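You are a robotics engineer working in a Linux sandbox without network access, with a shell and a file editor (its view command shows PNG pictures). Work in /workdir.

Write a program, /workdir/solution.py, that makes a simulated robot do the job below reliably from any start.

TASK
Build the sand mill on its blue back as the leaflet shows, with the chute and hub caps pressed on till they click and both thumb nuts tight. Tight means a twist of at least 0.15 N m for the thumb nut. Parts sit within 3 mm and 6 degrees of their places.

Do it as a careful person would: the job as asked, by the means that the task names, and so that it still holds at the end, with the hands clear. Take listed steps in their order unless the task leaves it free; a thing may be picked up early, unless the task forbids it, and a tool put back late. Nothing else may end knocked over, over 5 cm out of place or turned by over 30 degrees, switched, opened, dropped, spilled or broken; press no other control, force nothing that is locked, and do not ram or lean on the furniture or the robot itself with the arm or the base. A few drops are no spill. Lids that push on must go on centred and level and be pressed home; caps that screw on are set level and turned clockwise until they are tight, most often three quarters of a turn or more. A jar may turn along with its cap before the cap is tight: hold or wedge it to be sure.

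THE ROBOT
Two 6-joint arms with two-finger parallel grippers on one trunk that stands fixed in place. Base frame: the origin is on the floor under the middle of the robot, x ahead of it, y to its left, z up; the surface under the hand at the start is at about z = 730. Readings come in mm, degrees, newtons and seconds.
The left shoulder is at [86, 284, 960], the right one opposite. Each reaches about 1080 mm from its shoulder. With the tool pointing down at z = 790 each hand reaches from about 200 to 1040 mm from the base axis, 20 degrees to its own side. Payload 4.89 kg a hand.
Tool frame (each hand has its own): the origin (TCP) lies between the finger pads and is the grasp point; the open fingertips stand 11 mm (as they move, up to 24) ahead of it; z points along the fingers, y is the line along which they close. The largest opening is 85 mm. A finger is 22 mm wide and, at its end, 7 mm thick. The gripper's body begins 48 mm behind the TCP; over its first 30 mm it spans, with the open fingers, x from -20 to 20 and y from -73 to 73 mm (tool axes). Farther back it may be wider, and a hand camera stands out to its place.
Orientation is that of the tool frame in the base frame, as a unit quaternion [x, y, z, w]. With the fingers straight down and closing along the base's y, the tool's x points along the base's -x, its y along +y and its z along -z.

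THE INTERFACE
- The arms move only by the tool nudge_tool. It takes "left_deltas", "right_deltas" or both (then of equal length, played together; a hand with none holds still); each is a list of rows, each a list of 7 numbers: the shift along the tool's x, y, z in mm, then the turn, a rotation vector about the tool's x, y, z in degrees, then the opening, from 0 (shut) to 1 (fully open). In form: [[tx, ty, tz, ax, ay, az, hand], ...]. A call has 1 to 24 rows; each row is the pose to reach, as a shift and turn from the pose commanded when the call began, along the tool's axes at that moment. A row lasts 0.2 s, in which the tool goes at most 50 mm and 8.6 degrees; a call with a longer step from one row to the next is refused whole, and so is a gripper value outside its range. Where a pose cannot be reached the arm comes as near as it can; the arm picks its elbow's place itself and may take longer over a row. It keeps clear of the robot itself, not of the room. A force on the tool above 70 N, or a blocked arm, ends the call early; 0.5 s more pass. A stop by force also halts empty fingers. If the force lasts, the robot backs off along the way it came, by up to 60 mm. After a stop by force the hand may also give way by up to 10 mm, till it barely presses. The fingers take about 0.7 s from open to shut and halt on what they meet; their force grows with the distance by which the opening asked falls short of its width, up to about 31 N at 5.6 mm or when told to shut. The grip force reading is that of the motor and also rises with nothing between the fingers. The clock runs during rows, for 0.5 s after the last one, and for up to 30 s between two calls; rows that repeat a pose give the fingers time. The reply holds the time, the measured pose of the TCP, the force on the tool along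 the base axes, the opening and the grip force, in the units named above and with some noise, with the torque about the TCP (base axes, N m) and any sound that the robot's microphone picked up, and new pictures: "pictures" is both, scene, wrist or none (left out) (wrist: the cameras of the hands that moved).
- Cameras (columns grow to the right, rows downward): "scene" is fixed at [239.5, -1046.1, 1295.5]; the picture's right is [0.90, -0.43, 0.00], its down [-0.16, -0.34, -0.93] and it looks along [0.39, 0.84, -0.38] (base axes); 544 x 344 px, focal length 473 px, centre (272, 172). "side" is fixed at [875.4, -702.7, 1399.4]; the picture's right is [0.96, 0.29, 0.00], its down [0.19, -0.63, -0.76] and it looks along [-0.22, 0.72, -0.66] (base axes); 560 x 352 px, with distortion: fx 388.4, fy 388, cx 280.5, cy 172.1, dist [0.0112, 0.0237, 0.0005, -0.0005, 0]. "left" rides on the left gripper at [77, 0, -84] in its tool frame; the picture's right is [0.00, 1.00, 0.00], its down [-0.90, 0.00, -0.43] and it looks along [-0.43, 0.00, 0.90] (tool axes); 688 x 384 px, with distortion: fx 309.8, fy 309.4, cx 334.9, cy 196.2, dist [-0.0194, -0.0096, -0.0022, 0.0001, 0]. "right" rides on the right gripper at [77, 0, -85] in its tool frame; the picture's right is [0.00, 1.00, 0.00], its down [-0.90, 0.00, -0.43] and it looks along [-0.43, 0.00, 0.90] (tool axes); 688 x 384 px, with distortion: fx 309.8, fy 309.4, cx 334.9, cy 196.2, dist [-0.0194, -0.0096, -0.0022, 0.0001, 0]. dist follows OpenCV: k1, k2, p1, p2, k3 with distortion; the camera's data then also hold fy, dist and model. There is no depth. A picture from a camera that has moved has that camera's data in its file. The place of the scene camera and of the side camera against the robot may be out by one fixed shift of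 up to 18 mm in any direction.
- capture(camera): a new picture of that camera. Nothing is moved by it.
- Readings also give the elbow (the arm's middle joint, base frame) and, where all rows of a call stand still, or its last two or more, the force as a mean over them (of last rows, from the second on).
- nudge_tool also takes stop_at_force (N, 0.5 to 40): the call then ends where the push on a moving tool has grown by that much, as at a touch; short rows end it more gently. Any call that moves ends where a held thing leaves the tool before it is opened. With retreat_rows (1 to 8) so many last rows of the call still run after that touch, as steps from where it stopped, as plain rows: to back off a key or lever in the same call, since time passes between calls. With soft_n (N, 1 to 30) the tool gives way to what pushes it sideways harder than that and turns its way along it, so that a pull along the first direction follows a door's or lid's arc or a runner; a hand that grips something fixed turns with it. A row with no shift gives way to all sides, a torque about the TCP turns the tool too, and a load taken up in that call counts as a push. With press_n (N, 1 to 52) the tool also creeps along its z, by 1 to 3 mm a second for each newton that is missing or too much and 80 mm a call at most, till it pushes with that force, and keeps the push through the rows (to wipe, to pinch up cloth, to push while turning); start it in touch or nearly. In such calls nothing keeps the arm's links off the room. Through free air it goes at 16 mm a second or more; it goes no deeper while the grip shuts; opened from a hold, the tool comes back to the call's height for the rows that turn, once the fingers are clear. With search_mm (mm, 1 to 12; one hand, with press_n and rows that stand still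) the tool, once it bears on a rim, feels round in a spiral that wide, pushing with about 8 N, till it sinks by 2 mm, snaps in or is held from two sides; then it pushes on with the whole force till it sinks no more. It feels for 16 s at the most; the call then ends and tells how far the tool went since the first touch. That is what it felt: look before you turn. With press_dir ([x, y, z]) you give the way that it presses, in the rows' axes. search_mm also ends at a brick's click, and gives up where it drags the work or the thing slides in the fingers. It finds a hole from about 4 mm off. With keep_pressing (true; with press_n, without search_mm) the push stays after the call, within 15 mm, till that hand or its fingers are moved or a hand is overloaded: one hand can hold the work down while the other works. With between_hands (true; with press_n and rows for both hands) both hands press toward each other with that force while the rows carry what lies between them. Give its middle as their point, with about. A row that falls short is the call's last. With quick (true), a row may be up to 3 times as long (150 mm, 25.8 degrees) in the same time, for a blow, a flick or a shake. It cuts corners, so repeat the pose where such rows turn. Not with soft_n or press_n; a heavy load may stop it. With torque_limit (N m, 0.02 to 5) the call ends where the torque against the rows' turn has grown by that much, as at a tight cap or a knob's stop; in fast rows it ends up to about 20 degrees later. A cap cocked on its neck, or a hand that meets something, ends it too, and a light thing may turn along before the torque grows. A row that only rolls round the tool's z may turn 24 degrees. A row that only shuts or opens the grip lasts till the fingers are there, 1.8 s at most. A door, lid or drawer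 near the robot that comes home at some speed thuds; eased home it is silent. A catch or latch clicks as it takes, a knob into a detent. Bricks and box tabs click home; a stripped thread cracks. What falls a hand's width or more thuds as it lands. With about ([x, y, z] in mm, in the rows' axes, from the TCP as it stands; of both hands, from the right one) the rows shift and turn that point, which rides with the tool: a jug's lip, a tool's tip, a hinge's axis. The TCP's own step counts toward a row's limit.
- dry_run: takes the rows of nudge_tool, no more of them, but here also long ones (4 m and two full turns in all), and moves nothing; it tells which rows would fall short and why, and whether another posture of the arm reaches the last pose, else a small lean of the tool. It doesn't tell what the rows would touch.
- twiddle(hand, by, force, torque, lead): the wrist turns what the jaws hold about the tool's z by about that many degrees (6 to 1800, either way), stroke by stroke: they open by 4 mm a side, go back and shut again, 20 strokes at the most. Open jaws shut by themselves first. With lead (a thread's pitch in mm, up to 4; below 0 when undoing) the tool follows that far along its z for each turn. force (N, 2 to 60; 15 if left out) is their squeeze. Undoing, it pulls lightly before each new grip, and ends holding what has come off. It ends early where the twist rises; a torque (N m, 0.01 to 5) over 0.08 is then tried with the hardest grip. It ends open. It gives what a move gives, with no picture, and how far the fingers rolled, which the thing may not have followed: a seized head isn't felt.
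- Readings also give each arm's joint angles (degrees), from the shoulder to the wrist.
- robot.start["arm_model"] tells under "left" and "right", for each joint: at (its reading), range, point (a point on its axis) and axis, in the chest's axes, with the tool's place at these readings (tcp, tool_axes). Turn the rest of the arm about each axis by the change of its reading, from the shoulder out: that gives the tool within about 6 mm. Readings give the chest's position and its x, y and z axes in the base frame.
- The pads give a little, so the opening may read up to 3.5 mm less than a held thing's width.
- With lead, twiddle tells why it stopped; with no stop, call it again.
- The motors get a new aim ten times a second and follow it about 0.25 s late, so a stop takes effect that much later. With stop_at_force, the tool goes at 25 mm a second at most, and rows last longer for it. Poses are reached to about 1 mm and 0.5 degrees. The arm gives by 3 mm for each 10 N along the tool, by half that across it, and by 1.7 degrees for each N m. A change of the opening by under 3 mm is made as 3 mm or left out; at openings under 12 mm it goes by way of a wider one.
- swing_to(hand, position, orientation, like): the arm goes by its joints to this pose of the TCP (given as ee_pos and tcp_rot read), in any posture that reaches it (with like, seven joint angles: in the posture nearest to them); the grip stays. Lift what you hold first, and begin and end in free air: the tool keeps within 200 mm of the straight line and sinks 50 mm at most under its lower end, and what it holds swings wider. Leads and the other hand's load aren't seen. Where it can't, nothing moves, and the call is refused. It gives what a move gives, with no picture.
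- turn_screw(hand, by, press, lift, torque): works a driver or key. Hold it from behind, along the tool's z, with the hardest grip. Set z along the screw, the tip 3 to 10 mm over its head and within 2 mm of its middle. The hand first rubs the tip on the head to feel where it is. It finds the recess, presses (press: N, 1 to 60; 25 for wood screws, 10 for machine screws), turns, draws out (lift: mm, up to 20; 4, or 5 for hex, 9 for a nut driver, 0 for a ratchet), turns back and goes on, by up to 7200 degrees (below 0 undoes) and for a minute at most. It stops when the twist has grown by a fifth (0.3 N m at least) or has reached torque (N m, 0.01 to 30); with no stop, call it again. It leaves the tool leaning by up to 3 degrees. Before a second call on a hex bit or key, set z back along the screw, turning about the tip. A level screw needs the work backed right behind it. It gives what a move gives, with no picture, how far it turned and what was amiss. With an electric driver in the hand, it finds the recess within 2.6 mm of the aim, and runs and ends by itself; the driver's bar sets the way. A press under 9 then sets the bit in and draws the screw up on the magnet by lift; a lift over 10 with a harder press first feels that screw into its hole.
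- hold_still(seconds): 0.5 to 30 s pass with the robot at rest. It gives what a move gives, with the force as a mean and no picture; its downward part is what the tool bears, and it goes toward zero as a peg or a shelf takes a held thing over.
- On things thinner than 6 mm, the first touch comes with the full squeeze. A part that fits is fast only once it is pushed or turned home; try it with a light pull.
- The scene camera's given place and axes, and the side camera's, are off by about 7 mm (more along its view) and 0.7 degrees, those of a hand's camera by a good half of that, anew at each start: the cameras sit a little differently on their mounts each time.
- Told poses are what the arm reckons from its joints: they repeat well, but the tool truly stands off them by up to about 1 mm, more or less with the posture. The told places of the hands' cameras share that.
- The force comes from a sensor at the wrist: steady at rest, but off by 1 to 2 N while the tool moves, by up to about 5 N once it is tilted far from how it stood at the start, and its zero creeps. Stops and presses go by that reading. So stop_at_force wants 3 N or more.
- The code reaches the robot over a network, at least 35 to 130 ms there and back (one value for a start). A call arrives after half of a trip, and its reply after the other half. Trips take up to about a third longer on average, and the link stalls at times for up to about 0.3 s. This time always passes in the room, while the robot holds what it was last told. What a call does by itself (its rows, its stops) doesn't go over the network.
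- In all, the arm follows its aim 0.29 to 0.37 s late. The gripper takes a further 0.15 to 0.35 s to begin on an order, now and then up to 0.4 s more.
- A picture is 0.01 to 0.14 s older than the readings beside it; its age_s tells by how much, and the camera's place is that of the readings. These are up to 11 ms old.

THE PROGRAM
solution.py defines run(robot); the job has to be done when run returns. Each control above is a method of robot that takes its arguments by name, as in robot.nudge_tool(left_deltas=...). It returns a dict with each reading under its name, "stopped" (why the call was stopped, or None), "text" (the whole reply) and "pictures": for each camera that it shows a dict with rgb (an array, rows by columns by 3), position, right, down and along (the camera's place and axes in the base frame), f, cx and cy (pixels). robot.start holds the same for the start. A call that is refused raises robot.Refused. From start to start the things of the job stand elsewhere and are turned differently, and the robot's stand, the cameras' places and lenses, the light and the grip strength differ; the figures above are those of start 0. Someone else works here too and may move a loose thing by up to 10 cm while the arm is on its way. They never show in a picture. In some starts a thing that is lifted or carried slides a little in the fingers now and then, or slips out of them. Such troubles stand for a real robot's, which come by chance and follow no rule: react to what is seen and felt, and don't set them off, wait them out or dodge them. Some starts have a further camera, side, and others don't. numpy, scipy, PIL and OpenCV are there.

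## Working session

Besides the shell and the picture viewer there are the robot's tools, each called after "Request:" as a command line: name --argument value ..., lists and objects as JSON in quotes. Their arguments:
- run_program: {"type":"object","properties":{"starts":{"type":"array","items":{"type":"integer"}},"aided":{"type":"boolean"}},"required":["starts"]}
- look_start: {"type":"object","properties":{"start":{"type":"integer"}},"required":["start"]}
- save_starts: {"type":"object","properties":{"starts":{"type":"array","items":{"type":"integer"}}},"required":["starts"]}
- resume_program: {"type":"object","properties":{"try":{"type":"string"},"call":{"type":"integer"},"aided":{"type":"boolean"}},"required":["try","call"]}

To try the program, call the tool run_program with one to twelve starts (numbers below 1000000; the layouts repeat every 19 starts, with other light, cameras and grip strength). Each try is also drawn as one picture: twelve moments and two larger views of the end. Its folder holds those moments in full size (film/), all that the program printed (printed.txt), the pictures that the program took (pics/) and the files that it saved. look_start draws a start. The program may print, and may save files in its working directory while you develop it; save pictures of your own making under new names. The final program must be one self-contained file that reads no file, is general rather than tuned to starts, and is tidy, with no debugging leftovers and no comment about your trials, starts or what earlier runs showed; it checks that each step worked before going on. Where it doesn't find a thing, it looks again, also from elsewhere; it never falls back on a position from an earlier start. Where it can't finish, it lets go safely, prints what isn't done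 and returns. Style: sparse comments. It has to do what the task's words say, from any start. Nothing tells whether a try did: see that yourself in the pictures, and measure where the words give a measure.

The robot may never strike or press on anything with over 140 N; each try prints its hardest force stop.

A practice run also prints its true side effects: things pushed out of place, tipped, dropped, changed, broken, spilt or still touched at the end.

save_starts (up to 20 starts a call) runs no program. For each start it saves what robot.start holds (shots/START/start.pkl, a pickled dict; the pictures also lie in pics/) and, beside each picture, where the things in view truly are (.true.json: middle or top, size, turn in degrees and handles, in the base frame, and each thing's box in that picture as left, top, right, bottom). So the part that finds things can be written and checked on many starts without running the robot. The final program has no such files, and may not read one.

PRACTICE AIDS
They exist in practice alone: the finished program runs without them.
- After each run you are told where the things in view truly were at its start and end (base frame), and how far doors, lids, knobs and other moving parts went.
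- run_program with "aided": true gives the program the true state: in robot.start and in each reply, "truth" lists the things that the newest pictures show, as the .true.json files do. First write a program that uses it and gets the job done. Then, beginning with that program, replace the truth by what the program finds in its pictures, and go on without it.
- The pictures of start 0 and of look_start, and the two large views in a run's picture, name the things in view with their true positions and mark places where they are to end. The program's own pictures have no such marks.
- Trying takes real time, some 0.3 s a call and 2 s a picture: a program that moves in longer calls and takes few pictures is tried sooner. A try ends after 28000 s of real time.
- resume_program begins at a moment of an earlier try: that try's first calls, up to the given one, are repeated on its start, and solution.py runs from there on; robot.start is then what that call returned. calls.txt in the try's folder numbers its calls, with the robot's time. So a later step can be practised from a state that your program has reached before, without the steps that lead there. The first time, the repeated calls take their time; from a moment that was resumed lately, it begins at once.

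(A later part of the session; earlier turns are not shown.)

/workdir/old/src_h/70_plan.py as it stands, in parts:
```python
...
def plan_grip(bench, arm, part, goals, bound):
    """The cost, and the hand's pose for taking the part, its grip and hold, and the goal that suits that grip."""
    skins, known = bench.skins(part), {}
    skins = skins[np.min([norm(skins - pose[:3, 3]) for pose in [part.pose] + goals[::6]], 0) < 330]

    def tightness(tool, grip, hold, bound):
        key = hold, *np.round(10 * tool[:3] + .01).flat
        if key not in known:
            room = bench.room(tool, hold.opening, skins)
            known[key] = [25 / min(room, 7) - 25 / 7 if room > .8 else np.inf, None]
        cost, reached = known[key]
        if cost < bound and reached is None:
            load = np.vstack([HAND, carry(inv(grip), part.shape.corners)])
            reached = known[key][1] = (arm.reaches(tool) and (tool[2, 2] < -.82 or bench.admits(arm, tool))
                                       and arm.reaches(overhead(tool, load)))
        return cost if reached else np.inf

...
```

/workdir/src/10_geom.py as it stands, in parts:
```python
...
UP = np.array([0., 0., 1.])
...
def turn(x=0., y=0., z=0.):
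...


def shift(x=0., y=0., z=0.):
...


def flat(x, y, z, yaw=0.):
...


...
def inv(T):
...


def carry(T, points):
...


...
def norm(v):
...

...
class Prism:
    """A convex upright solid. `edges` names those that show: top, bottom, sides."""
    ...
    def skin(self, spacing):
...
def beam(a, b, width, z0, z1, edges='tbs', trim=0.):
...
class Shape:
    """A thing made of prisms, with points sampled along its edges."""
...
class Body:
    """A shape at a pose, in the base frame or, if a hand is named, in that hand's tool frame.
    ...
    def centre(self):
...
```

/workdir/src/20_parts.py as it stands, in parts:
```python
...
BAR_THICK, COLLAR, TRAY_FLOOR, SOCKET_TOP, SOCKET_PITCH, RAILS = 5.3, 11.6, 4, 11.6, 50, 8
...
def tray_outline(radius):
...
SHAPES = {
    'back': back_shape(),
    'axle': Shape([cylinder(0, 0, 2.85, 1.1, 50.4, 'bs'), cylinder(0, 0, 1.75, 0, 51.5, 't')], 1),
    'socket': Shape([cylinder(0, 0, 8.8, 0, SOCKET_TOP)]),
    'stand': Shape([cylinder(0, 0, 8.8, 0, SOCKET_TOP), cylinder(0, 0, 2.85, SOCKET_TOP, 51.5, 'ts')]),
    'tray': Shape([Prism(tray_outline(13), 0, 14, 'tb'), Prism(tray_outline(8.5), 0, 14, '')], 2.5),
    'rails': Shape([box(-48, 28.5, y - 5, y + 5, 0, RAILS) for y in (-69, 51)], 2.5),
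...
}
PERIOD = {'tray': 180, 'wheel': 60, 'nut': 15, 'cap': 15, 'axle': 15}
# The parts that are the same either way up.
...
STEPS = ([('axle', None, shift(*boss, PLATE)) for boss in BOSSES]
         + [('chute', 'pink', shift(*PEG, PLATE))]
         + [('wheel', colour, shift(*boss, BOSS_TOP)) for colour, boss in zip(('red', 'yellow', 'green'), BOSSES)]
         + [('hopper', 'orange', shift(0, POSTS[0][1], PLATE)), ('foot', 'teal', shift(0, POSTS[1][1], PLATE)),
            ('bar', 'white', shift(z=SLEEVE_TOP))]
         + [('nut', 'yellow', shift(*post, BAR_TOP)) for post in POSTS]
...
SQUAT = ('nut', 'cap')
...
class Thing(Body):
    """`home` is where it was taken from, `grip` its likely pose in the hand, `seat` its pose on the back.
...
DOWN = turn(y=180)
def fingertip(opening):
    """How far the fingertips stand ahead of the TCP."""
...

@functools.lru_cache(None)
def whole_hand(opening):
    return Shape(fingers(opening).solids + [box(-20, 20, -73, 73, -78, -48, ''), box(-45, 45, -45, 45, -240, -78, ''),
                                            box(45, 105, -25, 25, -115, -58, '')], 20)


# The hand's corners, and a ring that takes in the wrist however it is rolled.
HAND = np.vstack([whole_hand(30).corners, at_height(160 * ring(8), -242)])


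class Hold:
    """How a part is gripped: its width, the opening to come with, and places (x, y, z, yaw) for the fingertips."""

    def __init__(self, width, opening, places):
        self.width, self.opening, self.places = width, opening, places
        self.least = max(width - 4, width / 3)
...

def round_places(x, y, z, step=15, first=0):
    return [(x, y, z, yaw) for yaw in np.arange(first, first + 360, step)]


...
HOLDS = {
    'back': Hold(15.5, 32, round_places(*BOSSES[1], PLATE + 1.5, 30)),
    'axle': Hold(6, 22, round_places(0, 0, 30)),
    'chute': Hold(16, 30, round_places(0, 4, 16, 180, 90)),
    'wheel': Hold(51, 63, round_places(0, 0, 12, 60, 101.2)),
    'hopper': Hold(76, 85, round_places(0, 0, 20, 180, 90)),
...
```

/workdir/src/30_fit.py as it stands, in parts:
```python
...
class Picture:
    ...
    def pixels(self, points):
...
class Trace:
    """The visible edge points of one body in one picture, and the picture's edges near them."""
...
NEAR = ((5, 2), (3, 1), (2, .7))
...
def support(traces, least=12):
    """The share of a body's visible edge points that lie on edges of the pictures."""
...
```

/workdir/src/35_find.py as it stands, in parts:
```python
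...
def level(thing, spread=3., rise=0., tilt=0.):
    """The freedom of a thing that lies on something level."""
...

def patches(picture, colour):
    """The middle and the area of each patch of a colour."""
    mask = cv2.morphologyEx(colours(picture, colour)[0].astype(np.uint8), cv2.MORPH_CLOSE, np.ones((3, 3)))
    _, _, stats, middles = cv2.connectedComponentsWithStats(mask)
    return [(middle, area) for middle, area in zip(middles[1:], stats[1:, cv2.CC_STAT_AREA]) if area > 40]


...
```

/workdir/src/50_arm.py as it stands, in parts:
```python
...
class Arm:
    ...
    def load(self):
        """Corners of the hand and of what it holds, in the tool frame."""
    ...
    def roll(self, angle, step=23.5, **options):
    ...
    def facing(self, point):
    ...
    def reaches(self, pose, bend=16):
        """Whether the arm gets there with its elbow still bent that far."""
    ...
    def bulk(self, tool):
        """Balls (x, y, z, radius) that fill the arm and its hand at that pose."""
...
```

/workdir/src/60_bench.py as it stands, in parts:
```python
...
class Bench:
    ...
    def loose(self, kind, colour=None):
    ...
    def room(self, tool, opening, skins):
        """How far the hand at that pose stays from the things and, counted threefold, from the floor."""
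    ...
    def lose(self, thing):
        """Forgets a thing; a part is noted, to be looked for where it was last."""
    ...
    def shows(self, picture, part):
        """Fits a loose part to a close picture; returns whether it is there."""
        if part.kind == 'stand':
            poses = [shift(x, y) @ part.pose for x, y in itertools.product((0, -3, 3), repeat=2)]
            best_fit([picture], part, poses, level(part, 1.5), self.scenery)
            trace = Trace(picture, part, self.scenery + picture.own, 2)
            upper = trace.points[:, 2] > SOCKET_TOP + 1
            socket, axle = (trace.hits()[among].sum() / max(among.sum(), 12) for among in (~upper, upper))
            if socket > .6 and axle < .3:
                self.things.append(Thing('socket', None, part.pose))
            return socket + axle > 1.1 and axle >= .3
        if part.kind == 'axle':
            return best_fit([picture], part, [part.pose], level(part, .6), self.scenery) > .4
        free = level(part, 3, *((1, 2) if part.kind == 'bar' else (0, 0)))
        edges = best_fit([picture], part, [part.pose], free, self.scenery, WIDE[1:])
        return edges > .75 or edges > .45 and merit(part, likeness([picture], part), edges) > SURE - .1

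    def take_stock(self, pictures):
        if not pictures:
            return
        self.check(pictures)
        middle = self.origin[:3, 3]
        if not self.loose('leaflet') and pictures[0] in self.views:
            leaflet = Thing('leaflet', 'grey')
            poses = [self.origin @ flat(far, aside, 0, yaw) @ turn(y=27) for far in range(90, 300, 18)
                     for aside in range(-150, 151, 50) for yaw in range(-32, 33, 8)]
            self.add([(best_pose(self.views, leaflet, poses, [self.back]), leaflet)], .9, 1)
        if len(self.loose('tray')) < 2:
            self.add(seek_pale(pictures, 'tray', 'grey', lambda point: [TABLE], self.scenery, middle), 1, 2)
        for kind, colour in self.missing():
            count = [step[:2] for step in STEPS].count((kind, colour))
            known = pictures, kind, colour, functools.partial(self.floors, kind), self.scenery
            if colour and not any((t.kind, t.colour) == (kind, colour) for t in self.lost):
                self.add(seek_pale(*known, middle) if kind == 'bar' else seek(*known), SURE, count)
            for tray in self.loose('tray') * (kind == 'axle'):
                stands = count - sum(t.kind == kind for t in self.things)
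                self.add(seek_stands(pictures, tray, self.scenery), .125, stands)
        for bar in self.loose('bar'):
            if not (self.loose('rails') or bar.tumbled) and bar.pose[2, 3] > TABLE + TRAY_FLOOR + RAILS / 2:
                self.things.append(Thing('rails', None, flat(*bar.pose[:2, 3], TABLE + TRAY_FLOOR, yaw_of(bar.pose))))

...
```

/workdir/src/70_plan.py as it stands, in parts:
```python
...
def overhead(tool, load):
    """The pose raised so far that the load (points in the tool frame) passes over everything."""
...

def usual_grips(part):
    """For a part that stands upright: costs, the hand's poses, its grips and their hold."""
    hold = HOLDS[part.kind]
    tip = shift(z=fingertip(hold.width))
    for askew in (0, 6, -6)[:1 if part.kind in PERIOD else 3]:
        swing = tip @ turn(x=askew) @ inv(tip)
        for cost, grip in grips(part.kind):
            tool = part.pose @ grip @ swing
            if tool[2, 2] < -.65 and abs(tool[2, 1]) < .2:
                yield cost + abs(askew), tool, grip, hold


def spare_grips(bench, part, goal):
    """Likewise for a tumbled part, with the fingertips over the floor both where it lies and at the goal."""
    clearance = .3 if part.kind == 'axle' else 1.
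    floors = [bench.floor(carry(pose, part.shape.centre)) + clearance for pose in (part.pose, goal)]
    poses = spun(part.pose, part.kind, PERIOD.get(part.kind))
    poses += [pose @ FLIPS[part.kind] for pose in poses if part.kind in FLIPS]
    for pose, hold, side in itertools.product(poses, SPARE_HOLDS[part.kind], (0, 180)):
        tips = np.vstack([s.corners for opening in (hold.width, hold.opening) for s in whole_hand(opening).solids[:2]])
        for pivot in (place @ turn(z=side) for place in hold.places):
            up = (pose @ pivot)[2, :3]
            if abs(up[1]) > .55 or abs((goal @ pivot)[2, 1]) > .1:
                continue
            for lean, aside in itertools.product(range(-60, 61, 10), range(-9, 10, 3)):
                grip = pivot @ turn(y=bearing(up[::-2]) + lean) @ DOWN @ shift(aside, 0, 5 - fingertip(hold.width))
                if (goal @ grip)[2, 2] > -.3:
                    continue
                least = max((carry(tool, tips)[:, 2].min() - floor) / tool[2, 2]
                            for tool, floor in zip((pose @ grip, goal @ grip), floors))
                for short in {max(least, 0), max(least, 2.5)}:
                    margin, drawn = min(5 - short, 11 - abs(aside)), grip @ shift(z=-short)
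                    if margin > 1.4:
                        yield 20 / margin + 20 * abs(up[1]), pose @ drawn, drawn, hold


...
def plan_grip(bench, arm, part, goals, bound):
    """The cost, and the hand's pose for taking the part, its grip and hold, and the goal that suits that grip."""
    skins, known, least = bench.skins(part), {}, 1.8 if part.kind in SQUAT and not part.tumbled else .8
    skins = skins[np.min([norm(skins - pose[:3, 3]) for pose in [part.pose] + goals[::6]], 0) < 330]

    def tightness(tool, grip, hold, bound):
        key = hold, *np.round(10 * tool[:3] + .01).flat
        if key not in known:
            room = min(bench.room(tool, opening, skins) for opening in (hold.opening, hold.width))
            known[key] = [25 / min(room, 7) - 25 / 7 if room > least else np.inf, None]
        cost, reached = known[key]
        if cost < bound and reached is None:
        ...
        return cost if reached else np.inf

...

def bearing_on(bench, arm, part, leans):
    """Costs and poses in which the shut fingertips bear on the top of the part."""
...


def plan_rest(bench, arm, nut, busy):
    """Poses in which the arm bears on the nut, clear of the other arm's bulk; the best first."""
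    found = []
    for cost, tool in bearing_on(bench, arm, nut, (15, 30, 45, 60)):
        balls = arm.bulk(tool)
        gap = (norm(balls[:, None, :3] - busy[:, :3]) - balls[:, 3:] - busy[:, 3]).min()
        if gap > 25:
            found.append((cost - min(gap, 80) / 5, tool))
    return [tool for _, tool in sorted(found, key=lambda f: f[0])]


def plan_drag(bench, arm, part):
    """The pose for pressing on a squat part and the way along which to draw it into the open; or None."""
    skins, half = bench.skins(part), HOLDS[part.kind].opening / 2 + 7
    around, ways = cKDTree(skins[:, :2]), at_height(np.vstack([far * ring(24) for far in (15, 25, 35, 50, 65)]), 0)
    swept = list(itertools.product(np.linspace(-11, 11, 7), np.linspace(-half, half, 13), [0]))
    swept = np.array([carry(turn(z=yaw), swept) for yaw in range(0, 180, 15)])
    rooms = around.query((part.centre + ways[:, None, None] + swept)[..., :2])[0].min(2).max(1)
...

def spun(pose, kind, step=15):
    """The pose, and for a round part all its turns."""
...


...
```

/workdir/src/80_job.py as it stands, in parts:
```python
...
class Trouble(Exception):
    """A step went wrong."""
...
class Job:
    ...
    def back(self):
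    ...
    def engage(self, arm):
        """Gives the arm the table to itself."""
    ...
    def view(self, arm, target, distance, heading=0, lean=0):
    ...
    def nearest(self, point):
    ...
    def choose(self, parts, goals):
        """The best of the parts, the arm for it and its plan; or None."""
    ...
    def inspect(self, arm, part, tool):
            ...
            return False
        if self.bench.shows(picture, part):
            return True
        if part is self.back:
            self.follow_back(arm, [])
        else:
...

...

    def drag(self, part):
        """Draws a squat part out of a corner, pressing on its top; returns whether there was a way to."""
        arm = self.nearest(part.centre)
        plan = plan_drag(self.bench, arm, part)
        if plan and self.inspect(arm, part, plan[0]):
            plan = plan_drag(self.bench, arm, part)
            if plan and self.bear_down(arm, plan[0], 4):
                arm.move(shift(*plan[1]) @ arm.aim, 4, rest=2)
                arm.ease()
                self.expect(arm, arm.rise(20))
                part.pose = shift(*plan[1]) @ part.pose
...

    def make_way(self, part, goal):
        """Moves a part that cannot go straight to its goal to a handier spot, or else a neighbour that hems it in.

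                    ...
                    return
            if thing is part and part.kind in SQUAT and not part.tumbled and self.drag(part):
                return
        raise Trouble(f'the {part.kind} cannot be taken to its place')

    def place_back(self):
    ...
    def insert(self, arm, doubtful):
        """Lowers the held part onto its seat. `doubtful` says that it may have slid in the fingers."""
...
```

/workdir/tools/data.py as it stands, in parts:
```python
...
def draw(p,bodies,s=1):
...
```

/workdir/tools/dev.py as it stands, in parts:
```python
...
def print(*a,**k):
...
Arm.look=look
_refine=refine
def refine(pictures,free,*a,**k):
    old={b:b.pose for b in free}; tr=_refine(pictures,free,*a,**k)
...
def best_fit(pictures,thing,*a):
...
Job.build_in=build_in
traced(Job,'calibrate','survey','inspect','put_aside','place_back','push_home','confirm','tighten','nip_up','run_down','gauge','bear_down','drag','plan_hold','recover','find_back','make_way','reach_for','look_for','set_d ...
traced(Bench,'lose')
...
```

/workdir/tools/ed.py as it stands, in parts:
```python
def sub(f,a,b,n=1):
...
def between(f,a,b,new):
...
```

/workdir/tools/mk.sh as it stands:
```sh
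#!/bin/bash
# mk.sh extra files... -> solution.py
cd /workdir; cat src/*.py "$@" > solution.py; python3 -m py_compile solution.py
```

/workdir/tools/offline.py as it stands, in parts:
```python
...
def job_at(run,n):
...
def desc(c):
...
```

```bash
cd /workdir && cp -r src old/src_i && cat tools/ed.py && cat > /tmp/e.py <<'E'
exec(open('/workdir/tools/ed.py').read())
sub(P,"Prism(tray_outline(8.5), 0, 14, '')], 2.5),","Prism(tray_outline(10.5), 0, 14, '')], 2.5),")
sub(P,"PERIOD = {'tray'","RIM = Shape([beam(a, b, 2.2, TRAY_FLOOR, 14, 't') for a, b in zip(tray_outline(12), np.roll(tray_outline(12), 1, 0))], 3)\nPERIOD = {'tray'")
between(P,"@functools.lru_cache(None)\ndef grips(kind):","def round_places",'''@functools.lru_cache(None)
def grips(kind):
    """The tool's poses on a part and their holds, each with a cost for lying off the best one."""
    hold, found = HOLDS[kind], []
    holds = [(0, hold)] + [(4, Hold(hold.width, hold.width + 5, hold.places))] * (kind in SQUAT)
    leans, shorts = (0, 10, -10, 20, -20, 30, -30, 45, -45, 60, -60), (0,) if kind == 'cap' else (0, 2)
    asides = (0, 4, -4, 7, -7) if kind in SQUAT else (0, 4, -4)
    for place, lean, aside, short in itertools.product(hold.places, leans, asides, shorts):
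        pose = flat(*place) @ shift(z=5) @ turn(y=lean) @ DOWN @ shift(aside, 0, 5 - short - fingertip(hold.width))
        if whole_hand(hold.opening).gap(carry(inv(pose), SHAPES[kind].skin[::3])).min() > 1:
            found += [(abs(aside) + 2 * short + cost, pose, way) for cost, way in holds]
    return found


''')
between(L,"def usual_grips(part):","def spare_grips",'''def usual_grips(part):
    """For a part that stands upright: costs, the hand's poses, its grips and their holds."""
    tip = shift(z=fingertip(HOLDS[part.kind].width))
    for askew in (0, 6, -6)[:1 if part.kind in PERIOD else 3]:
        swing = tip @ turn(x=askew) @ inv(tip)
        for cost, grip, hold in grips(part.kind):
            tool = part.pose @ grip @ swing
            if tool[2, 2] < -.65 and abs(tool[2, 1]) < .2:
                yield cost + abs(askew), tool, grip, hold


''')
sub(L,"    skins, known, least = bench.skins(part), {}, 1.8 if part.kind in SQUAT and not part.tumbled else .8\n","    skins, known = bench.skins(part), {}\n")
sub(L,"if room > least else","if room > .8 else")
between(L,"def bearing_on(","def spun(",'''def plan_rest(bench, arm, nut, busy):
    """Poses in which the shut fingertips bear on the nut, clear of the other arm's bulk; the best first."""
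    top, skins, found = carry(nut.pose, nut.shape.high * UP), bench.skins(nut), []
    skins = skins[norm(skins - top) > 20]
    tips = [(x, y, fingertip(0)) for x in (-11, 11) for y in (-7.5, 7.5)]
    for lean, aside, heading in itertools.product((15, 30, 45, 60), range(-75, 76, 25), (0, 90, -90, 150, -150)):
        tool = turn(z=arm.facing(top) + aside) @ turn(y=-lean) @ turn(z=heading) @ DOWN
        corners = carry(tool, tips)
        tool[:3, 3] = top - corners[corners[:, 2] < corners[:, 2].min() + 1].mean(0)
        if arm.reaches(tool) and arm.reaches(overhead(tool, arm.load)) and bench.room(tool, 0, skins) > 4:
            balls = arm.bulk(tool)
            gap = (norm(balls[:, None, :3] - busy[:, :3]) - balls[:, 3:] - busy[:, 3]).min()
            found += [(lean / 10 + abs(heading) / 200 - min(gap, 80) / 5, tool)] * bool(gap > 25)
    return [tool for _, tool in sorted(found, key=lambda f: f[0])]


''')
between(J,"    def drag(self, part):","    def make_way(","")
sub(J,"""            if thing is part and part.kind in SQUAT and not part.tumbled and self.drag(part):
                return
""","")
sub(B,"    def take_stock(self, pictures):",'''    def trace_rim(self, picture, part):
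        """Brings the pose of a tray up to date where its rim runs close by the part."""
        for tray in self.loose('tray'):
            if norm(carry(tray.pose, tray.shape.skin) - part.centre).min() < part.shape.size + 25:
                rim = Body(RIM, tray.pose)
                poses = [tray.pose @ shift(x, y) for x, y in itertools.product((0, -2.5, 2.5), repeat=2)]
                if best_fit([picture], rim, poses, level(rim, 2), self.scenery, NEAR[1:]) > .7:
                    tray.pose = rim.pose

    def take_stock(self, pictures):''')
sub(J,"""        if self.bench.shows(picture, part):
            return True
""","""        if self.bench.shows(picture, part):
            self.bench.trace_rim(picture, part)
            return True
""")
E
python3 /tmp/e.py && grep -n "grips(" src/*.py && cat > /tmp/r.py <<'E'
import sys; sys.path.insert(0,'/workdir/tools')
from offline import *
ims=[]
for run,n in (('028_start215',17),('028_start218',18),('028_start90',17),('028_start89',19),('028_start218',19),('028_start90',18)):
    job=job_at(run,n); b=job.bench; p,_=load(run,n); T=b.things; cap=min([t for t in T if t.kind=='cap'],key=lambda t:norm(t.centre-p.tool[:3,3])); tray=min([t for t in T if t.kind=='tray'],key=lambda t:norm(t.centre-cap.centre))
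    b.take_stock([p]); ok=b.shows(p,cap); f=lambda:(np.array([127.3,137.3])-abs(carry(inv(tray.pose),cap.centre)[:2])).round(1)
    a=f(); t=time.time(); b.trace_rim(p,cap); rim=Body(RIM,tray.pose)
    print(run,n,ok,a,f(),f'{support([Trace(p,rim,b.scenery+p.own,2)]):.2f} {time.time()-t:.1f}s',end=' ')
    b.things=[Thing('socket',None,t.pose) if t.kind=='stand' else t for t in b.things if t.kind not in('wheel','bar','hopper','foot','chute','nut')]
    t=time.time(); c=job.choose([cap],spun(b.back.pose@STEPS[-2][2],'cap'))
    print(c and (desc(c),c[2][2].opening,'aside',inv(c[2][1])[0,3].round(1),'room',round(b.room(c[2][0],c[2][2].opening,b.skins(cap)),1)),f'{time.time()-t:.1f}s')
    S=4; im=draw(p,[rim,cap],S); u=(p.pixels(cap.centre[None])[0]*S).astype(int)
    if c:
        for s in whole_hand(c[2][2].opening).solids[:2]:
            uv=p.pixels(carry(c[2][0],s.corners[4:]))*S; cv2.polylines(im,[uv.astype(np.int32)],True,(0,255,255),1)
    im=cv2.copyMakeBorder(im,300,300,300,300,0)[u[1]+50:u[1]+550,u[0]+50:u[0]+550]; ims.append(im)
cv2.imwrite('/workdir/v/s.png',np.vstack([np.hstack(ims[:3]),np.hstack(ims[3:])]))
E
python3 /tmp/r.py
```

```text
def sub(f,a,b,n=1):
    s=open(f).read(); assert s.count(a)>=1,(f,a); open(f,'w').write(s.replace(a,b) if n==0 else s.replace(a,b,n))
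def between(f,a,b,new):
    s=open(f).read(); i=s.index(a); j=s.index(b,i) if b else len(s); open(f,'w').write(s[:i]+new+s[j:])
G,P,F,S,A,B,L,J=['/workdir/src/'+n+'.py' for n in '10_geom 20_parts 30_fit 35_find 50_arm 60_bench 70_plan 80_job'.split()]
src/20_parts.py:148:def grips(kind):
src/70_plan.py:45:def usual_grips(part):
src/70_plan.py:50:        for cost, grip, hold in grips(part.kind):
src/70_plan.py:56:def spare_grips(bench, part, goal):
src/70_plan.py:119:    choices = spare_grips(bench, part, goals[0]) if part.tumbled else usual_grips(part)
028_start215 17 True [21.1 18.9] [21.4 18.8] 0.91 0.2s ('l w21.6 lean 0>0 to tilt 0', 26.6, 'aside', np.float64(7.0), 'room', np.float64(2.3)) 7.6s
028_start218 18 True [11.9 29. ] [10.5 29.1] 0.93 0.1s ('l w21.6 lean 0>0 to tilt 0', 31, 'aside', np.float64(-7.0), 'room', np.float64(3.7)) 3.4s
028_start90 17 True [ 10.8 136.1] [ 10.8 136.1] 0.45 0.1s ('l w21.6 lean 0>0 to tilt 0', 31, 'aside', np.float64(-7.0), 'room', np.float64(5.8)) 2.3s
028_start89 19 True [ 10.  119.2] [ 12.  121.5] 0.83 0.1s ('l w21.6 lean 20>20 to tilt 0', 31, 'aside', np.float64(7.3), 'room', np.float64(3.1)) 23.7s
028_start218 19 True [13.6 28.6] [11.1 28.5] 0.97 0.1s ('l w21.6 lean 0>0 to tilt 0', 31, 'aside', np.float64(-7.0), 'room', np.float64(3.4)) 4.0s
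028_start90 18 True [  9.2 134.3] [ 10.6 135.2] 0.94 0.1s ('l w21.6 lean 0>0 to tilt 0', 31, 'aside', np.float64(-7.0), 'room', np.float64(5.5)) 2.4s
```

View /workdir/v/s.png

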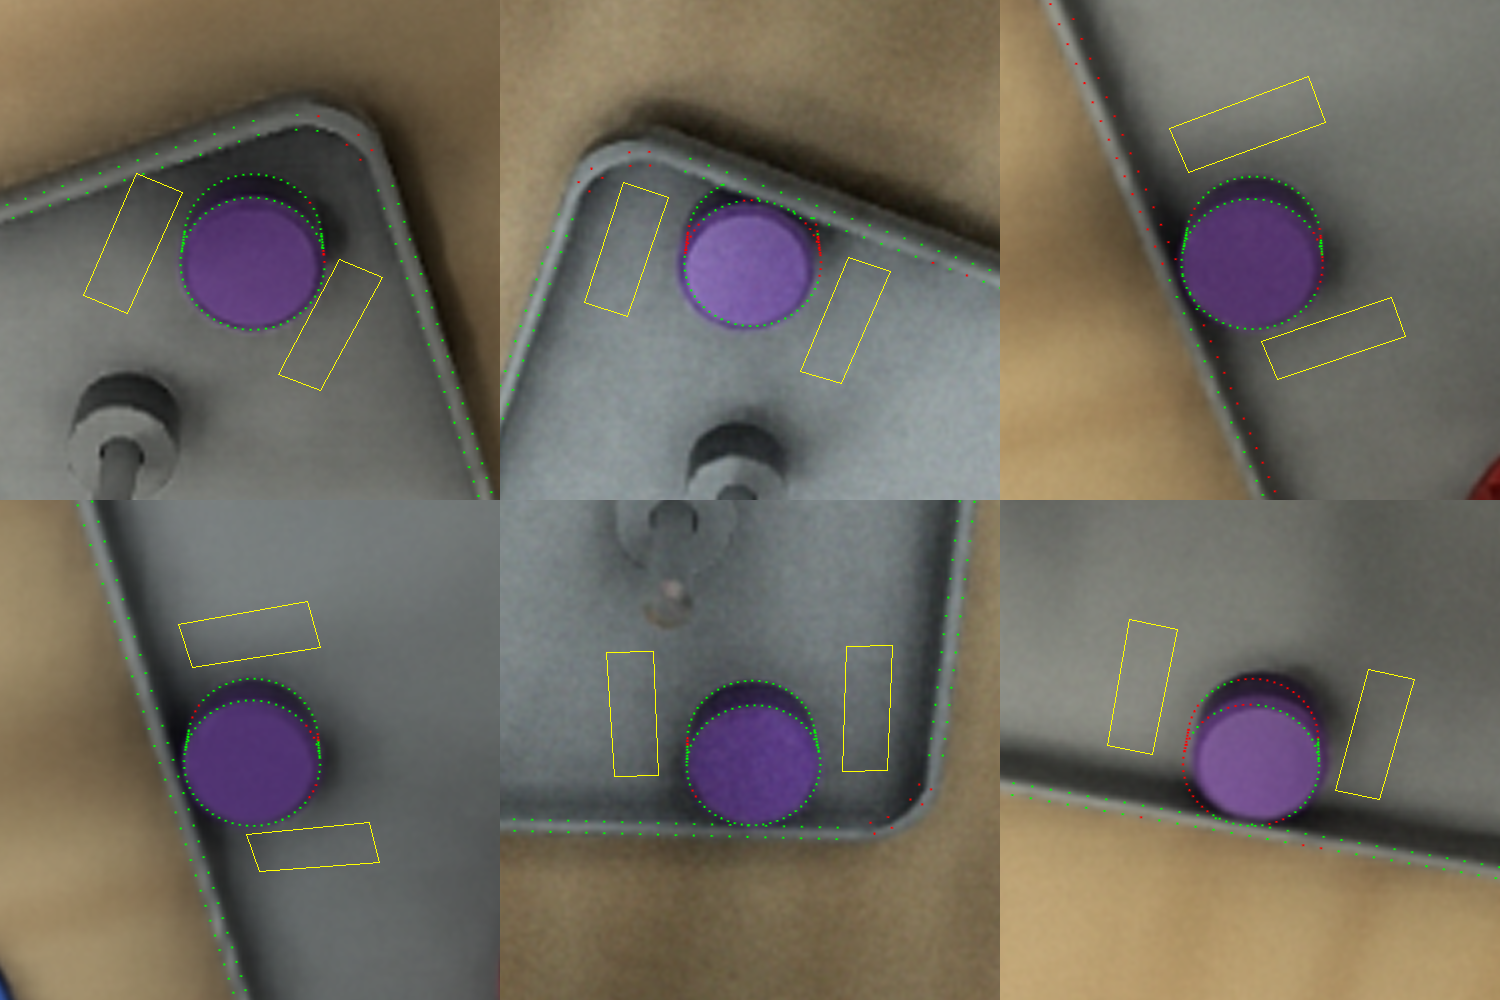

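```bash
cd /workdir && cat > /tmp/e.py <<'E'
exec(open('/workdir/tools/ed.py').read())
sub(B,"""                poses = [tray.pose @ shift(x, y) for x, y in itertools.product((0, -2.5, 2.5), repeat=2)]
                if best_fit([picture], rim, poses, level(rim, 2), self.scenery, NEAR[1:]) > .7:
""","""                if best_fit([picture], rim, around(tray.pose, 2.5), level(rim), self.scenery) > .7:
""")
sub(B,"""            poses = [shift(x, y) @ part.pose for x, y in itertools.product((0, -3, 3), repeat=2)]
            best_fit([picture], part, poses, level(part, 1.5), self.scenery)
""","""            best_fit([picture], part, around(part.pose, 3), level(part, 1.5), self.scenery)
""")
sub(B,"""        return edges > .75 or edges > .45""","""        if edges < .8:
            edges = best_fit([picture], part, around(part.pose, 1.5), free, self.scenery, NEAR[1:])
        return edges > .75 or edges > .45""")
sub(S,"def patches(picture, colour):",'''def around(pose, step):
    return [shift(x, y) @ pose for x, y in itertools.product((0, -step, step), repeat=2)]


def patches(picture, colour):''')
E
python3 /tmp/e.py; python3 /tmp/r.py
```

```text
028_start215 17 True [21.1 18.9] [21.4 18.8] 0.91 0.2s ('l w21.6 lean 0>0 to tilt 0', 26.6, 'aside', np.float64(7.0), 'room', np.float64(2.3)) 6.6s
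028_start218 18 True [13.2 28.3] [11.7 28.3] 0.93 0.2s ('l w21.6 lean 0>0 to tilt 0', 31, 'aside', np.float64(7.0), 'room', np.float64(3.5)) 3.2s
028_start90 17 True [ 10.8 136.1] [ 12.3 137.1] 0.79 0.1s ('l w21.6 lean 0>0 to tilt 0', 31, 'aside', np.float64(-4.0), 'room', np.float64(4.1)) 1.4s
028_start89 19 True [ 10.  119.2] [ 12.  121.5] 0.84 0.1s ('l w21.6 lean 20>20 to tilt 0', 31, 'aside', np.float64(7.3), 'room', np.float64(3.1)) 21.7s
028_start218 19 True [13.6 28.6] [11.1 28.5] 0.97 0.1s ('l w21.6 lean 0>0 to tilt 0', 31, 'aside', np.float64(-7.0), 'room', np.float64(3.4)) 3.4s
028_start90 18 True [ 10.9 135.5] [ 12.1 136.5] 0.93 0.1s ('l w21.6 lean 0>0 to tilt 0', 31, 'aside', np.float64(-4.0), 'room', np.float64(4.1)) 1.5s
```

View /workdir/v/s.png

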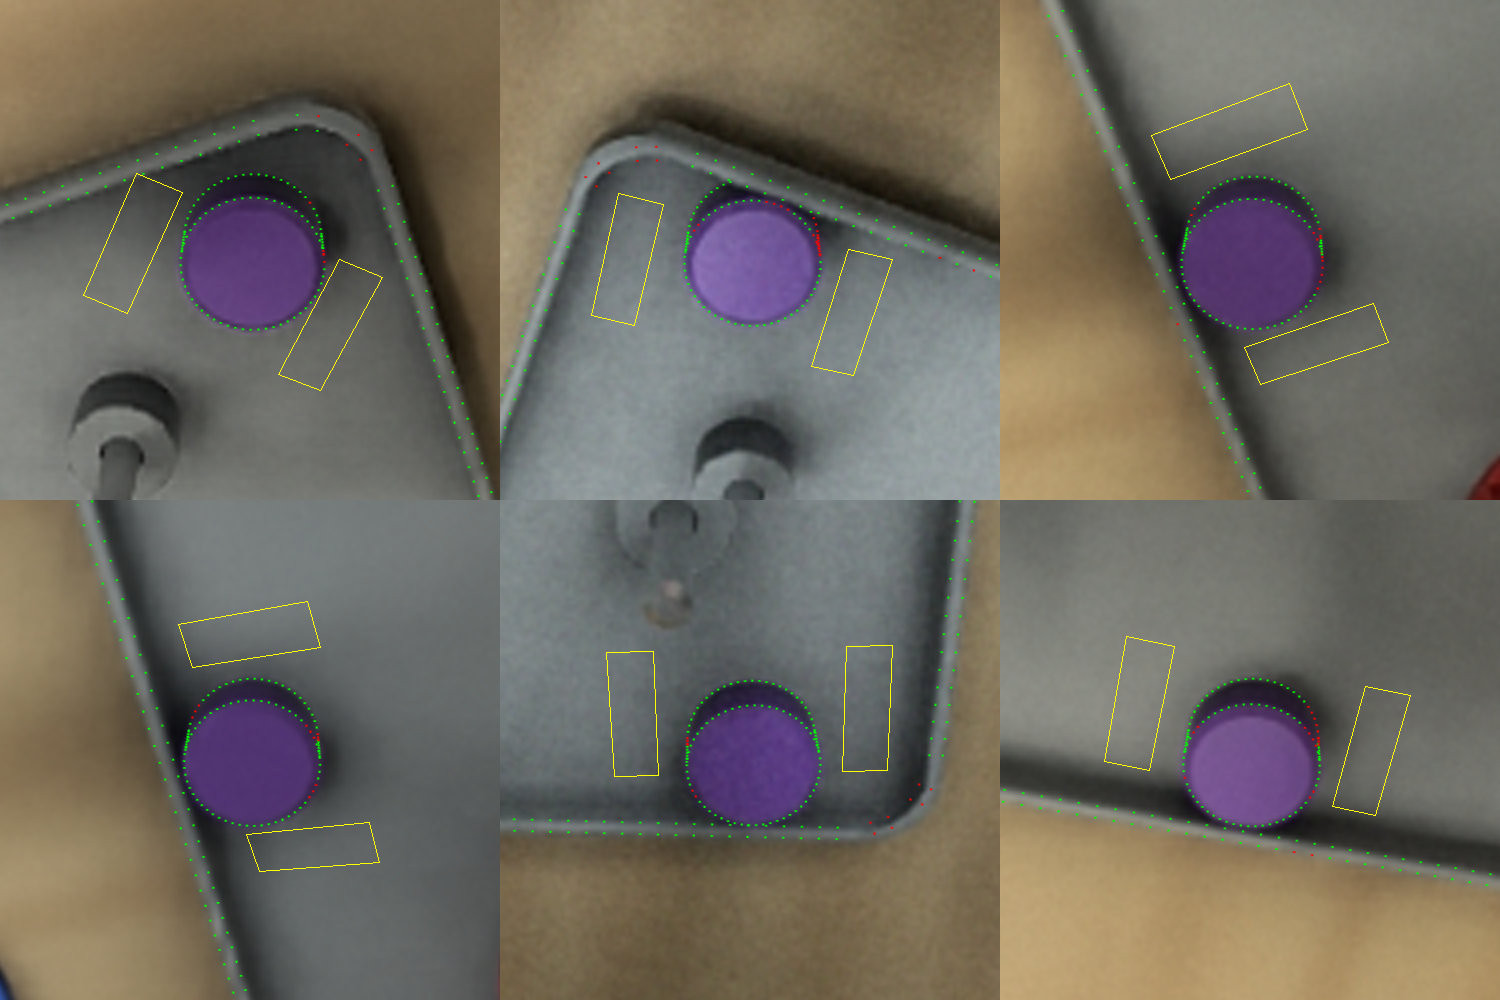

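```bash
cd /workdir && cat > /tmp/e.py <<'E'
exec(open('/workdir/tools/ed.py').read())
sub(J,"""        raise Trouble(f'the {part.kind} cannot be taken to its place')
""","""        arm = self.nearest(part.centre)
        self.engage(arm)
        for picture in self.view(arm, part.centre, 150):
            self.bench.trace_rim(picture, part)
            if part.tumbled or not self.bench.shows(picture, part):
                self.bench.lose(part)
        raise Trouble(f'the {part.kind} cannot be taken to its place')
""")
sub('/workdir/tools/dev.py',"'bear_down','drag',","'bear_down',")
E
python3 /tmp/e.py; tools/mk.sh tools/dev.py; python3 -c "import solution"; cat tools/rec.sh
```

```text
#!/bin/bash
for r in "$@"; do echo == $r; grep "DROP\|locate\|PRINT\|make_way\|set_down\|feel_for\|gauge\|STEP" /workdir/runs/$r/dev.txt | grep -v "fit loc" | cut -c1-120 | awk '/STEP/{next} {print}' | sed 's/ t[0-9]* r[0-9]*\]/]/; s/  */ /g; s/PRINT Trying again: the//' | uniq -f1 | head -${N:-45}; done
```

Request:
run_program --starts '[234,237,228,229]' --aided true

```text
start 234: the program ran to its end; ended at 69 s after 32 calls; force stops 0; side effects: none; picture: runs/029_start234/film.png
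truly, at the start (base frame, mm): sand mill back middle [769.0, 95.0, 762.0], turned 109.0 degrees; cross bar middle [751.0, -143.0, 748.0], turned -85.0 degrees; steel axle middle [673.0, 441.0, 760.0], turned -90.0 degrees; red paddle wheel middle [1003.0, 478.0, 745.0], turned -88.0 degrees; steel axle middle [673.0, 391.0, 760.0], turned -90.0 degrees; yellow paddle wheel middle [854.0, 466.0, 749.0], turned 133.0 degrees; steel axle middle [673.0, 341.0, 760.0], turned -90.0 degrees; green paddle wheel middle [830.0, 384.0, 749.0], turned -15.0 degrees; sand hopper middle [842.0, -259.0, 754.0], turned -85.0 degrees; mill foot middle [771.0, -260.0, 754.0], turned -85.0 degrees; hub cap middle [649.0, 472.0, 740.0], turned -157.0 degrees; hub cap middle [774.0, 258.0, 740.0], turned -123.0 degrees; hub cap middle [727.0, 332.0, 740.0], turned 44.0 degrees; sand chute middle [711.0, -302.0, 751.0], turned -85.0 degrees; thumb nut middle [674.0, -220.0, 741.0], turned 81.0 degrees; thumb nut middle [665.0, -295.0, 741.0], turned -85.0 degrees
truly, at the end (base frame, mm): sand mill back middle [769.0, 95.0, 762.0], turned 109.0 degrees; cross bar middle [751.0, -143.0, 748.0], turned -85.0 degrees; steel axle middle [673.0, 441.0, 760.0], turned -90.0 degrees; red paddle wheel middle [1003.0, 478.0, 745.0], turned -88.0 degrees; steel axle middle [673.0, 391.0, 760.0], turned -90.0 degrees; yellow paddle wheel middle [854.0, 466.0, 749.0], turned 133.0 degrees; steel axle middle [673.0, 341.0, 760.0], turned -90.0 degrees; green paddle wheel middle [830.0, 384.0, 749.0], turned -15.0 degrees; sand hopper middle [842.0, -259.0, 754.0], turned -85.0 degrees; mill foot middle [771.0, -260.0, 754.0], turned -85.0 degrees; hub cap middle [649.0, 472.0, 740.0], turned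 -157.0 degrees; hub cap middle [774.0, 258.0, 740.0], turned -123.0 degrees; hub cap middle [727.0, 332.0, 740.0], turned 44.0 degrees; sand chute middle [711.0, -302.0, 751.0], turned -85.0 degrees; thumb nut middle [674.0, -220.0, 741.0], turned 81.0 degrees; thumb nut middle [665.0, -295.0, 741.0], turned -85.0 degrees
EXC                                    ^^^^^^^^^^
AttributeError: 'Body' object has no attribute 'kind'

END 15 left; t 69 real 108

start 237: the program ran to its end; ended at 70 s after 34 calls; force stops 0; side effects: none; picture: runs/029_start237/film.png
truly, at the start (base frame, mm): sand mill back middle [749.0, 53.0, 762.0], turned 66.0 degrees; cross bar middle [735.0, -157.0, 748.0], turned -87.0 degrees; steel axle middle [673.0, 441.0, 760.0], turned -90.0 degrees; red paddle wheel middle [859.0, 287.0, 749.0], turned 93.0 degrees; steel axle middle [673.0, 391.0, 760.0], turned -90.0 degrees; yellow paddle wheel middle [863.0, 373.0, 749.0], turned 128.0 degrees; steel axle middle [673.0, 341.0, 760.0], turned -90.0 degrees; green paddle wheel middle [768.0, 369.0, 749.0], turned -108.0 degrees; sand hopper middle [830.0, -280.0, 754.0], turned -43.0 degrees; mill foot middle [752.0, -275.0, 754.0], turned -87.0 degrees; hub cap middle [659.0, 482.0, 740.0], turned -21.0 degrees; hub cap middle [777.0, 208.0, 736.0], turned -122.0 degrees; hub cap middle [682.0, 194.0, 736.0], turned -20.0 degrees; sand chute middle [690.0, -315.0, 751.0], turned -87.0 degrees; thumb nut middle [704.0, -232.0, 741.0], turned 82.0 degrees; thumb nut middle [645.0, -306.0, 741.0], turned -87.0 degrees
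truly, at the end (base frame, mm): sand mill back middle [749.0, 53.0, 762.0], turned 66.0 degrees; cross bar middle [735.0, -157.0, 748.0], turned -87.0 degrees; steel axle middle [673.0, 441.0, 760.0], turned -90.0 degrees; red paddle wheel middle [859.0, 287.0, 749.0], turned 93.0 degrees; steel axle middle [673.0, 391.0, 760.0], turned -90.0 degrees; yellow paddle wheel middle [863.0, 373.0, 749.0], turned 128.0 degrees; steel axle middle [673.0, 341.0, 760.0], turned -90.0 degrees; green paddle wheel middle [768.0, 369.0, 749.0], turned -108.0 degrees; sand hopper middle [830.0, -280.0, 754.0], turned -43.0 degrees; mill foot middle [752.0, -275.0, 754.0], turned -87.0 degrees; hub cap middle [659.0, 482.0, 740.0], turned -21.0 degrees; hub cap middle [777.0, 208.0, 736.0], turned -122.0 degrees; hub cap middle [682.0, 194.0, 736.0], turned -20.0 degrees; sand chute middle [690.0, -315.0, 751.0], turned -87.0 degrees; thumb nut middle [704.0, -232.0, 741.0], turned 82.0 degrees; thumb nut middle [645.0, -306.0, 741.0], turned -87.0 degrees
EXC                                    ^^^^^^^^^^
AttributeError: 'Body' object has no attribute 'kind'

END 15 left; t 70 real 115

start 228: the program ran to its end; ended at 66 s after 32 calls; force stops 0; side effects: none; picture: runs/029_start228/film.png
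truly, at the start (base frame, mm): sand mill back middle [760.0, 83.0, 762.0], turned -91.0 degrees; cross bar middle [748.0, -209.0, 748.0], turned -88.0 degrees; steel axle middle [677.0, 389.0, 760.0], turned -90.0 degrees; red paddle wheel middle [866.0, 279.0, 749.0], turned 28.0 degrees; steel axle middle [677.0, 339.0, 760.0], turned -90.0 degrees; yellow paddle wheel middle [850.0, 390.0, 749.0], turned -73.0 degrees; steel axle middle [677.0, 289.0, 760.0], turned -90.0 degrees; green paddle wheel middle [770.0, 302.0, 749.0], turned -159.0 degrees; sand hopper middle [980.0, -258.0, 750.0], turned -105.0 degrees; mill foot middle [764.0, -327.0, 754.0], turned -88.0 degrees; hub cap middle [770.0, 368.0, 740.0], turned 41.0 degrees; hub cap middle [789.0, 214.0, 740.0], turned 76.0 degrees; hub cap middle [689.0, 257.0, 740.0], turned -56.0 degrees; sand chute middle [702.0, -367.0, 751.0], turned -88.0 degrees; thumb nut middle [699.0, -279.0, 741.0], turned -121.0 degrees; thumb nut middle [657.0, -358.0, 741.0], turned -88.0 degrees
truly, at the end (base frame, mm): sand mill back middle [760.0, 83.0, 762.0], turned -91.0 degrees; cross bar middle [748.0, -209.0, 748.0], turned -88.0 degrees; steel axle middle [677.0, 389.0, 760.0], turned -90.0 degrees; red paddle wheel middle [866.0, 279.0, 749.0], turned 28.0 degrees; steel axle middle [677.0, 339.0, 760.0], turned -90.0 degrees; yellow paddle wheel middle [850.0, 390.0, 749.0], turned -73.0 degrees; steel axle middle [677.0, 289.0, 760.0], turned -90.0 degrees; green paddle wheel middle [770.0, 302.0, 749.0], turned -159.0 degrees; sand hopper middle [980.0, -258.0, 750.0], turned -105.0 degrees; mill foot middle [764.0, -327.0, 754.0], turned -88.0 degrees; hub cap middle [770.0, 368.0, 740.0], turned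 41.0 degrees; hub cap middle [789.0, 214.0, 740.0], turned 76.0 degrees; hub cap middle [689.0, 257.0, 740.0], turned -56.0 degrees; sand chute middle [702.0, -367.0, 751.0], turned -88.0 degrees; thumb nut middle [699.0, -279.0, 741.0], turned -121.0 degrees; thumb nut middle [657.0, -358.0, 741.0], turned -88.0 degrees
EXC                                    ^^^^^^^^^^
AttributeError: 'Body' object has no attribute 'kind'

END 15 left; t 66 real 103

start 229: the program ran to its end; ended at 68 s after 34 calls; force stops 0; side effects: none; picture: runs/029_start229/film.png
truly, at the start (base frame, mm): sand mill back middle [732.0, 129.0, 762.0], turned 73.0 degrees; cross bar middle [761.0, -145.0, 748.0], turned -73.0 degrees; steel axle middle [673.0, 441.0, 760.0], turned -90.0 degrees; red paddle wheel middle [843.0, 291.0, 749.0], turned -90.0 degrees; steel axle middle [673.0, 391.0, 760.0], turned -90.0 degrees; yellow paddle wheel middle [846.0, 441.0, 749.0], turned -73.0 degrees; steel axle middle [673.0, 341.0, 760.0], turned -90.0 degrees; green paddle wheel middle [841.0, 365.0, 749.0], turned -179.0 degrees; sand hopper middle [883.0, -204.0, 754.0], turned 113.0 degrees; mill foot middle [807.0, -255.0, 754.0], turned -73.0 degrees; hub cap middle [766.0, 439.0, 740.0], turned 136.0 degrees; hub cap middle [775.0, 262.0, 740.0], turned -161.0 degrees; hub cap middle [717.0, 291.0, 740.0], turned 81.0 degrees; sand chute middle [757.0, -310.0, 751.0], turned -73.0 degrees; thumb nut middle [756.0, -224.0, 741.0], turned 9.0 degrees; thumb nut middle [711.0, -313.0, 741.0], turned -73.0 degrees
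truly, at the end (base frame, mm): sand mill back middle [732.0, 129.0, 762.0], turned 73.0 degrees; cross bar middle [761.0, -145.0, 748.0], turned -73.0 degrees; steel axle middle [673.0, 441.0, 760.0], turned -90.0 degrees; red paddle wheel middle [843.0, 291.0, 749.0], turned -90.0 degrees; steel axle middle [673.0, 391.0, 760.0], turned -90.0 degrees; yellow paddle wheel middle [846.0, 441.0, 749.0], turned -73.0 degrees; steel axle middle [673.0, 341.0, 760.0], turned -90.0 degrees; green paddle wheel middle [841.0, 365.0, 749.0], turned -179.0 degrees; sand hopper middle [883.0, -204.0, 754.0], turned 113.0 degrees; mill foot middle [807.0, -255.0, 754.0], turned -73.0 degrees; hub cap middle [766.0, 439.0, 740.0], turned 136.0 degrees; hub cap middle [775.0, 262.0, 740.0], turned -161.0 degrees; hub cap middle [717.0, 291.0, 740.0], turned 81.0 degrees; sand chute middle [757.0, -310.0, 751.0], turned -73.0 degrees; thumb nut middle [756.0, -224.0, 741.0], turned 9.0 degrees; thumb nut middle [711.0, -313.0, 741.0], turned -73.0 degrees
EXC                                    ^^^^^^^^^^
AttributeError: 'Body' object has no attribute 'kind'

END 15 left; t 68 real 110
```

```bash
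cd /workdir && grep -B12 "AttributeError" runs/029_start234/dev.txt | grep -A1 File | tail -4 | cut -c1-160; python3 - <<'E'
exec(open('/workdir/tools/ed.py').read())
sub('/workdir/tools/dev.py',"_refine=refine\n","Body.kind,Body.colour='rim',None\n_refine=refine\n")
E
tools/mk.sh tools/dev.py; python3 -c "import solution"
```

```text
    if best_fit([picture], rim, around(tray.pose, 2.5), level(rim), self.scenery) > .7:
--
  File "solution.py", line 2556, in best_fit
    if who!='fit': say(' fit',who,f'p{pictures[-1].n}',thing.kind,untwist(inv(old)@thing.pose).round(1),f's{e:.2f}',f'l{likeness(pictures,thing):.2f}' if thing.
```

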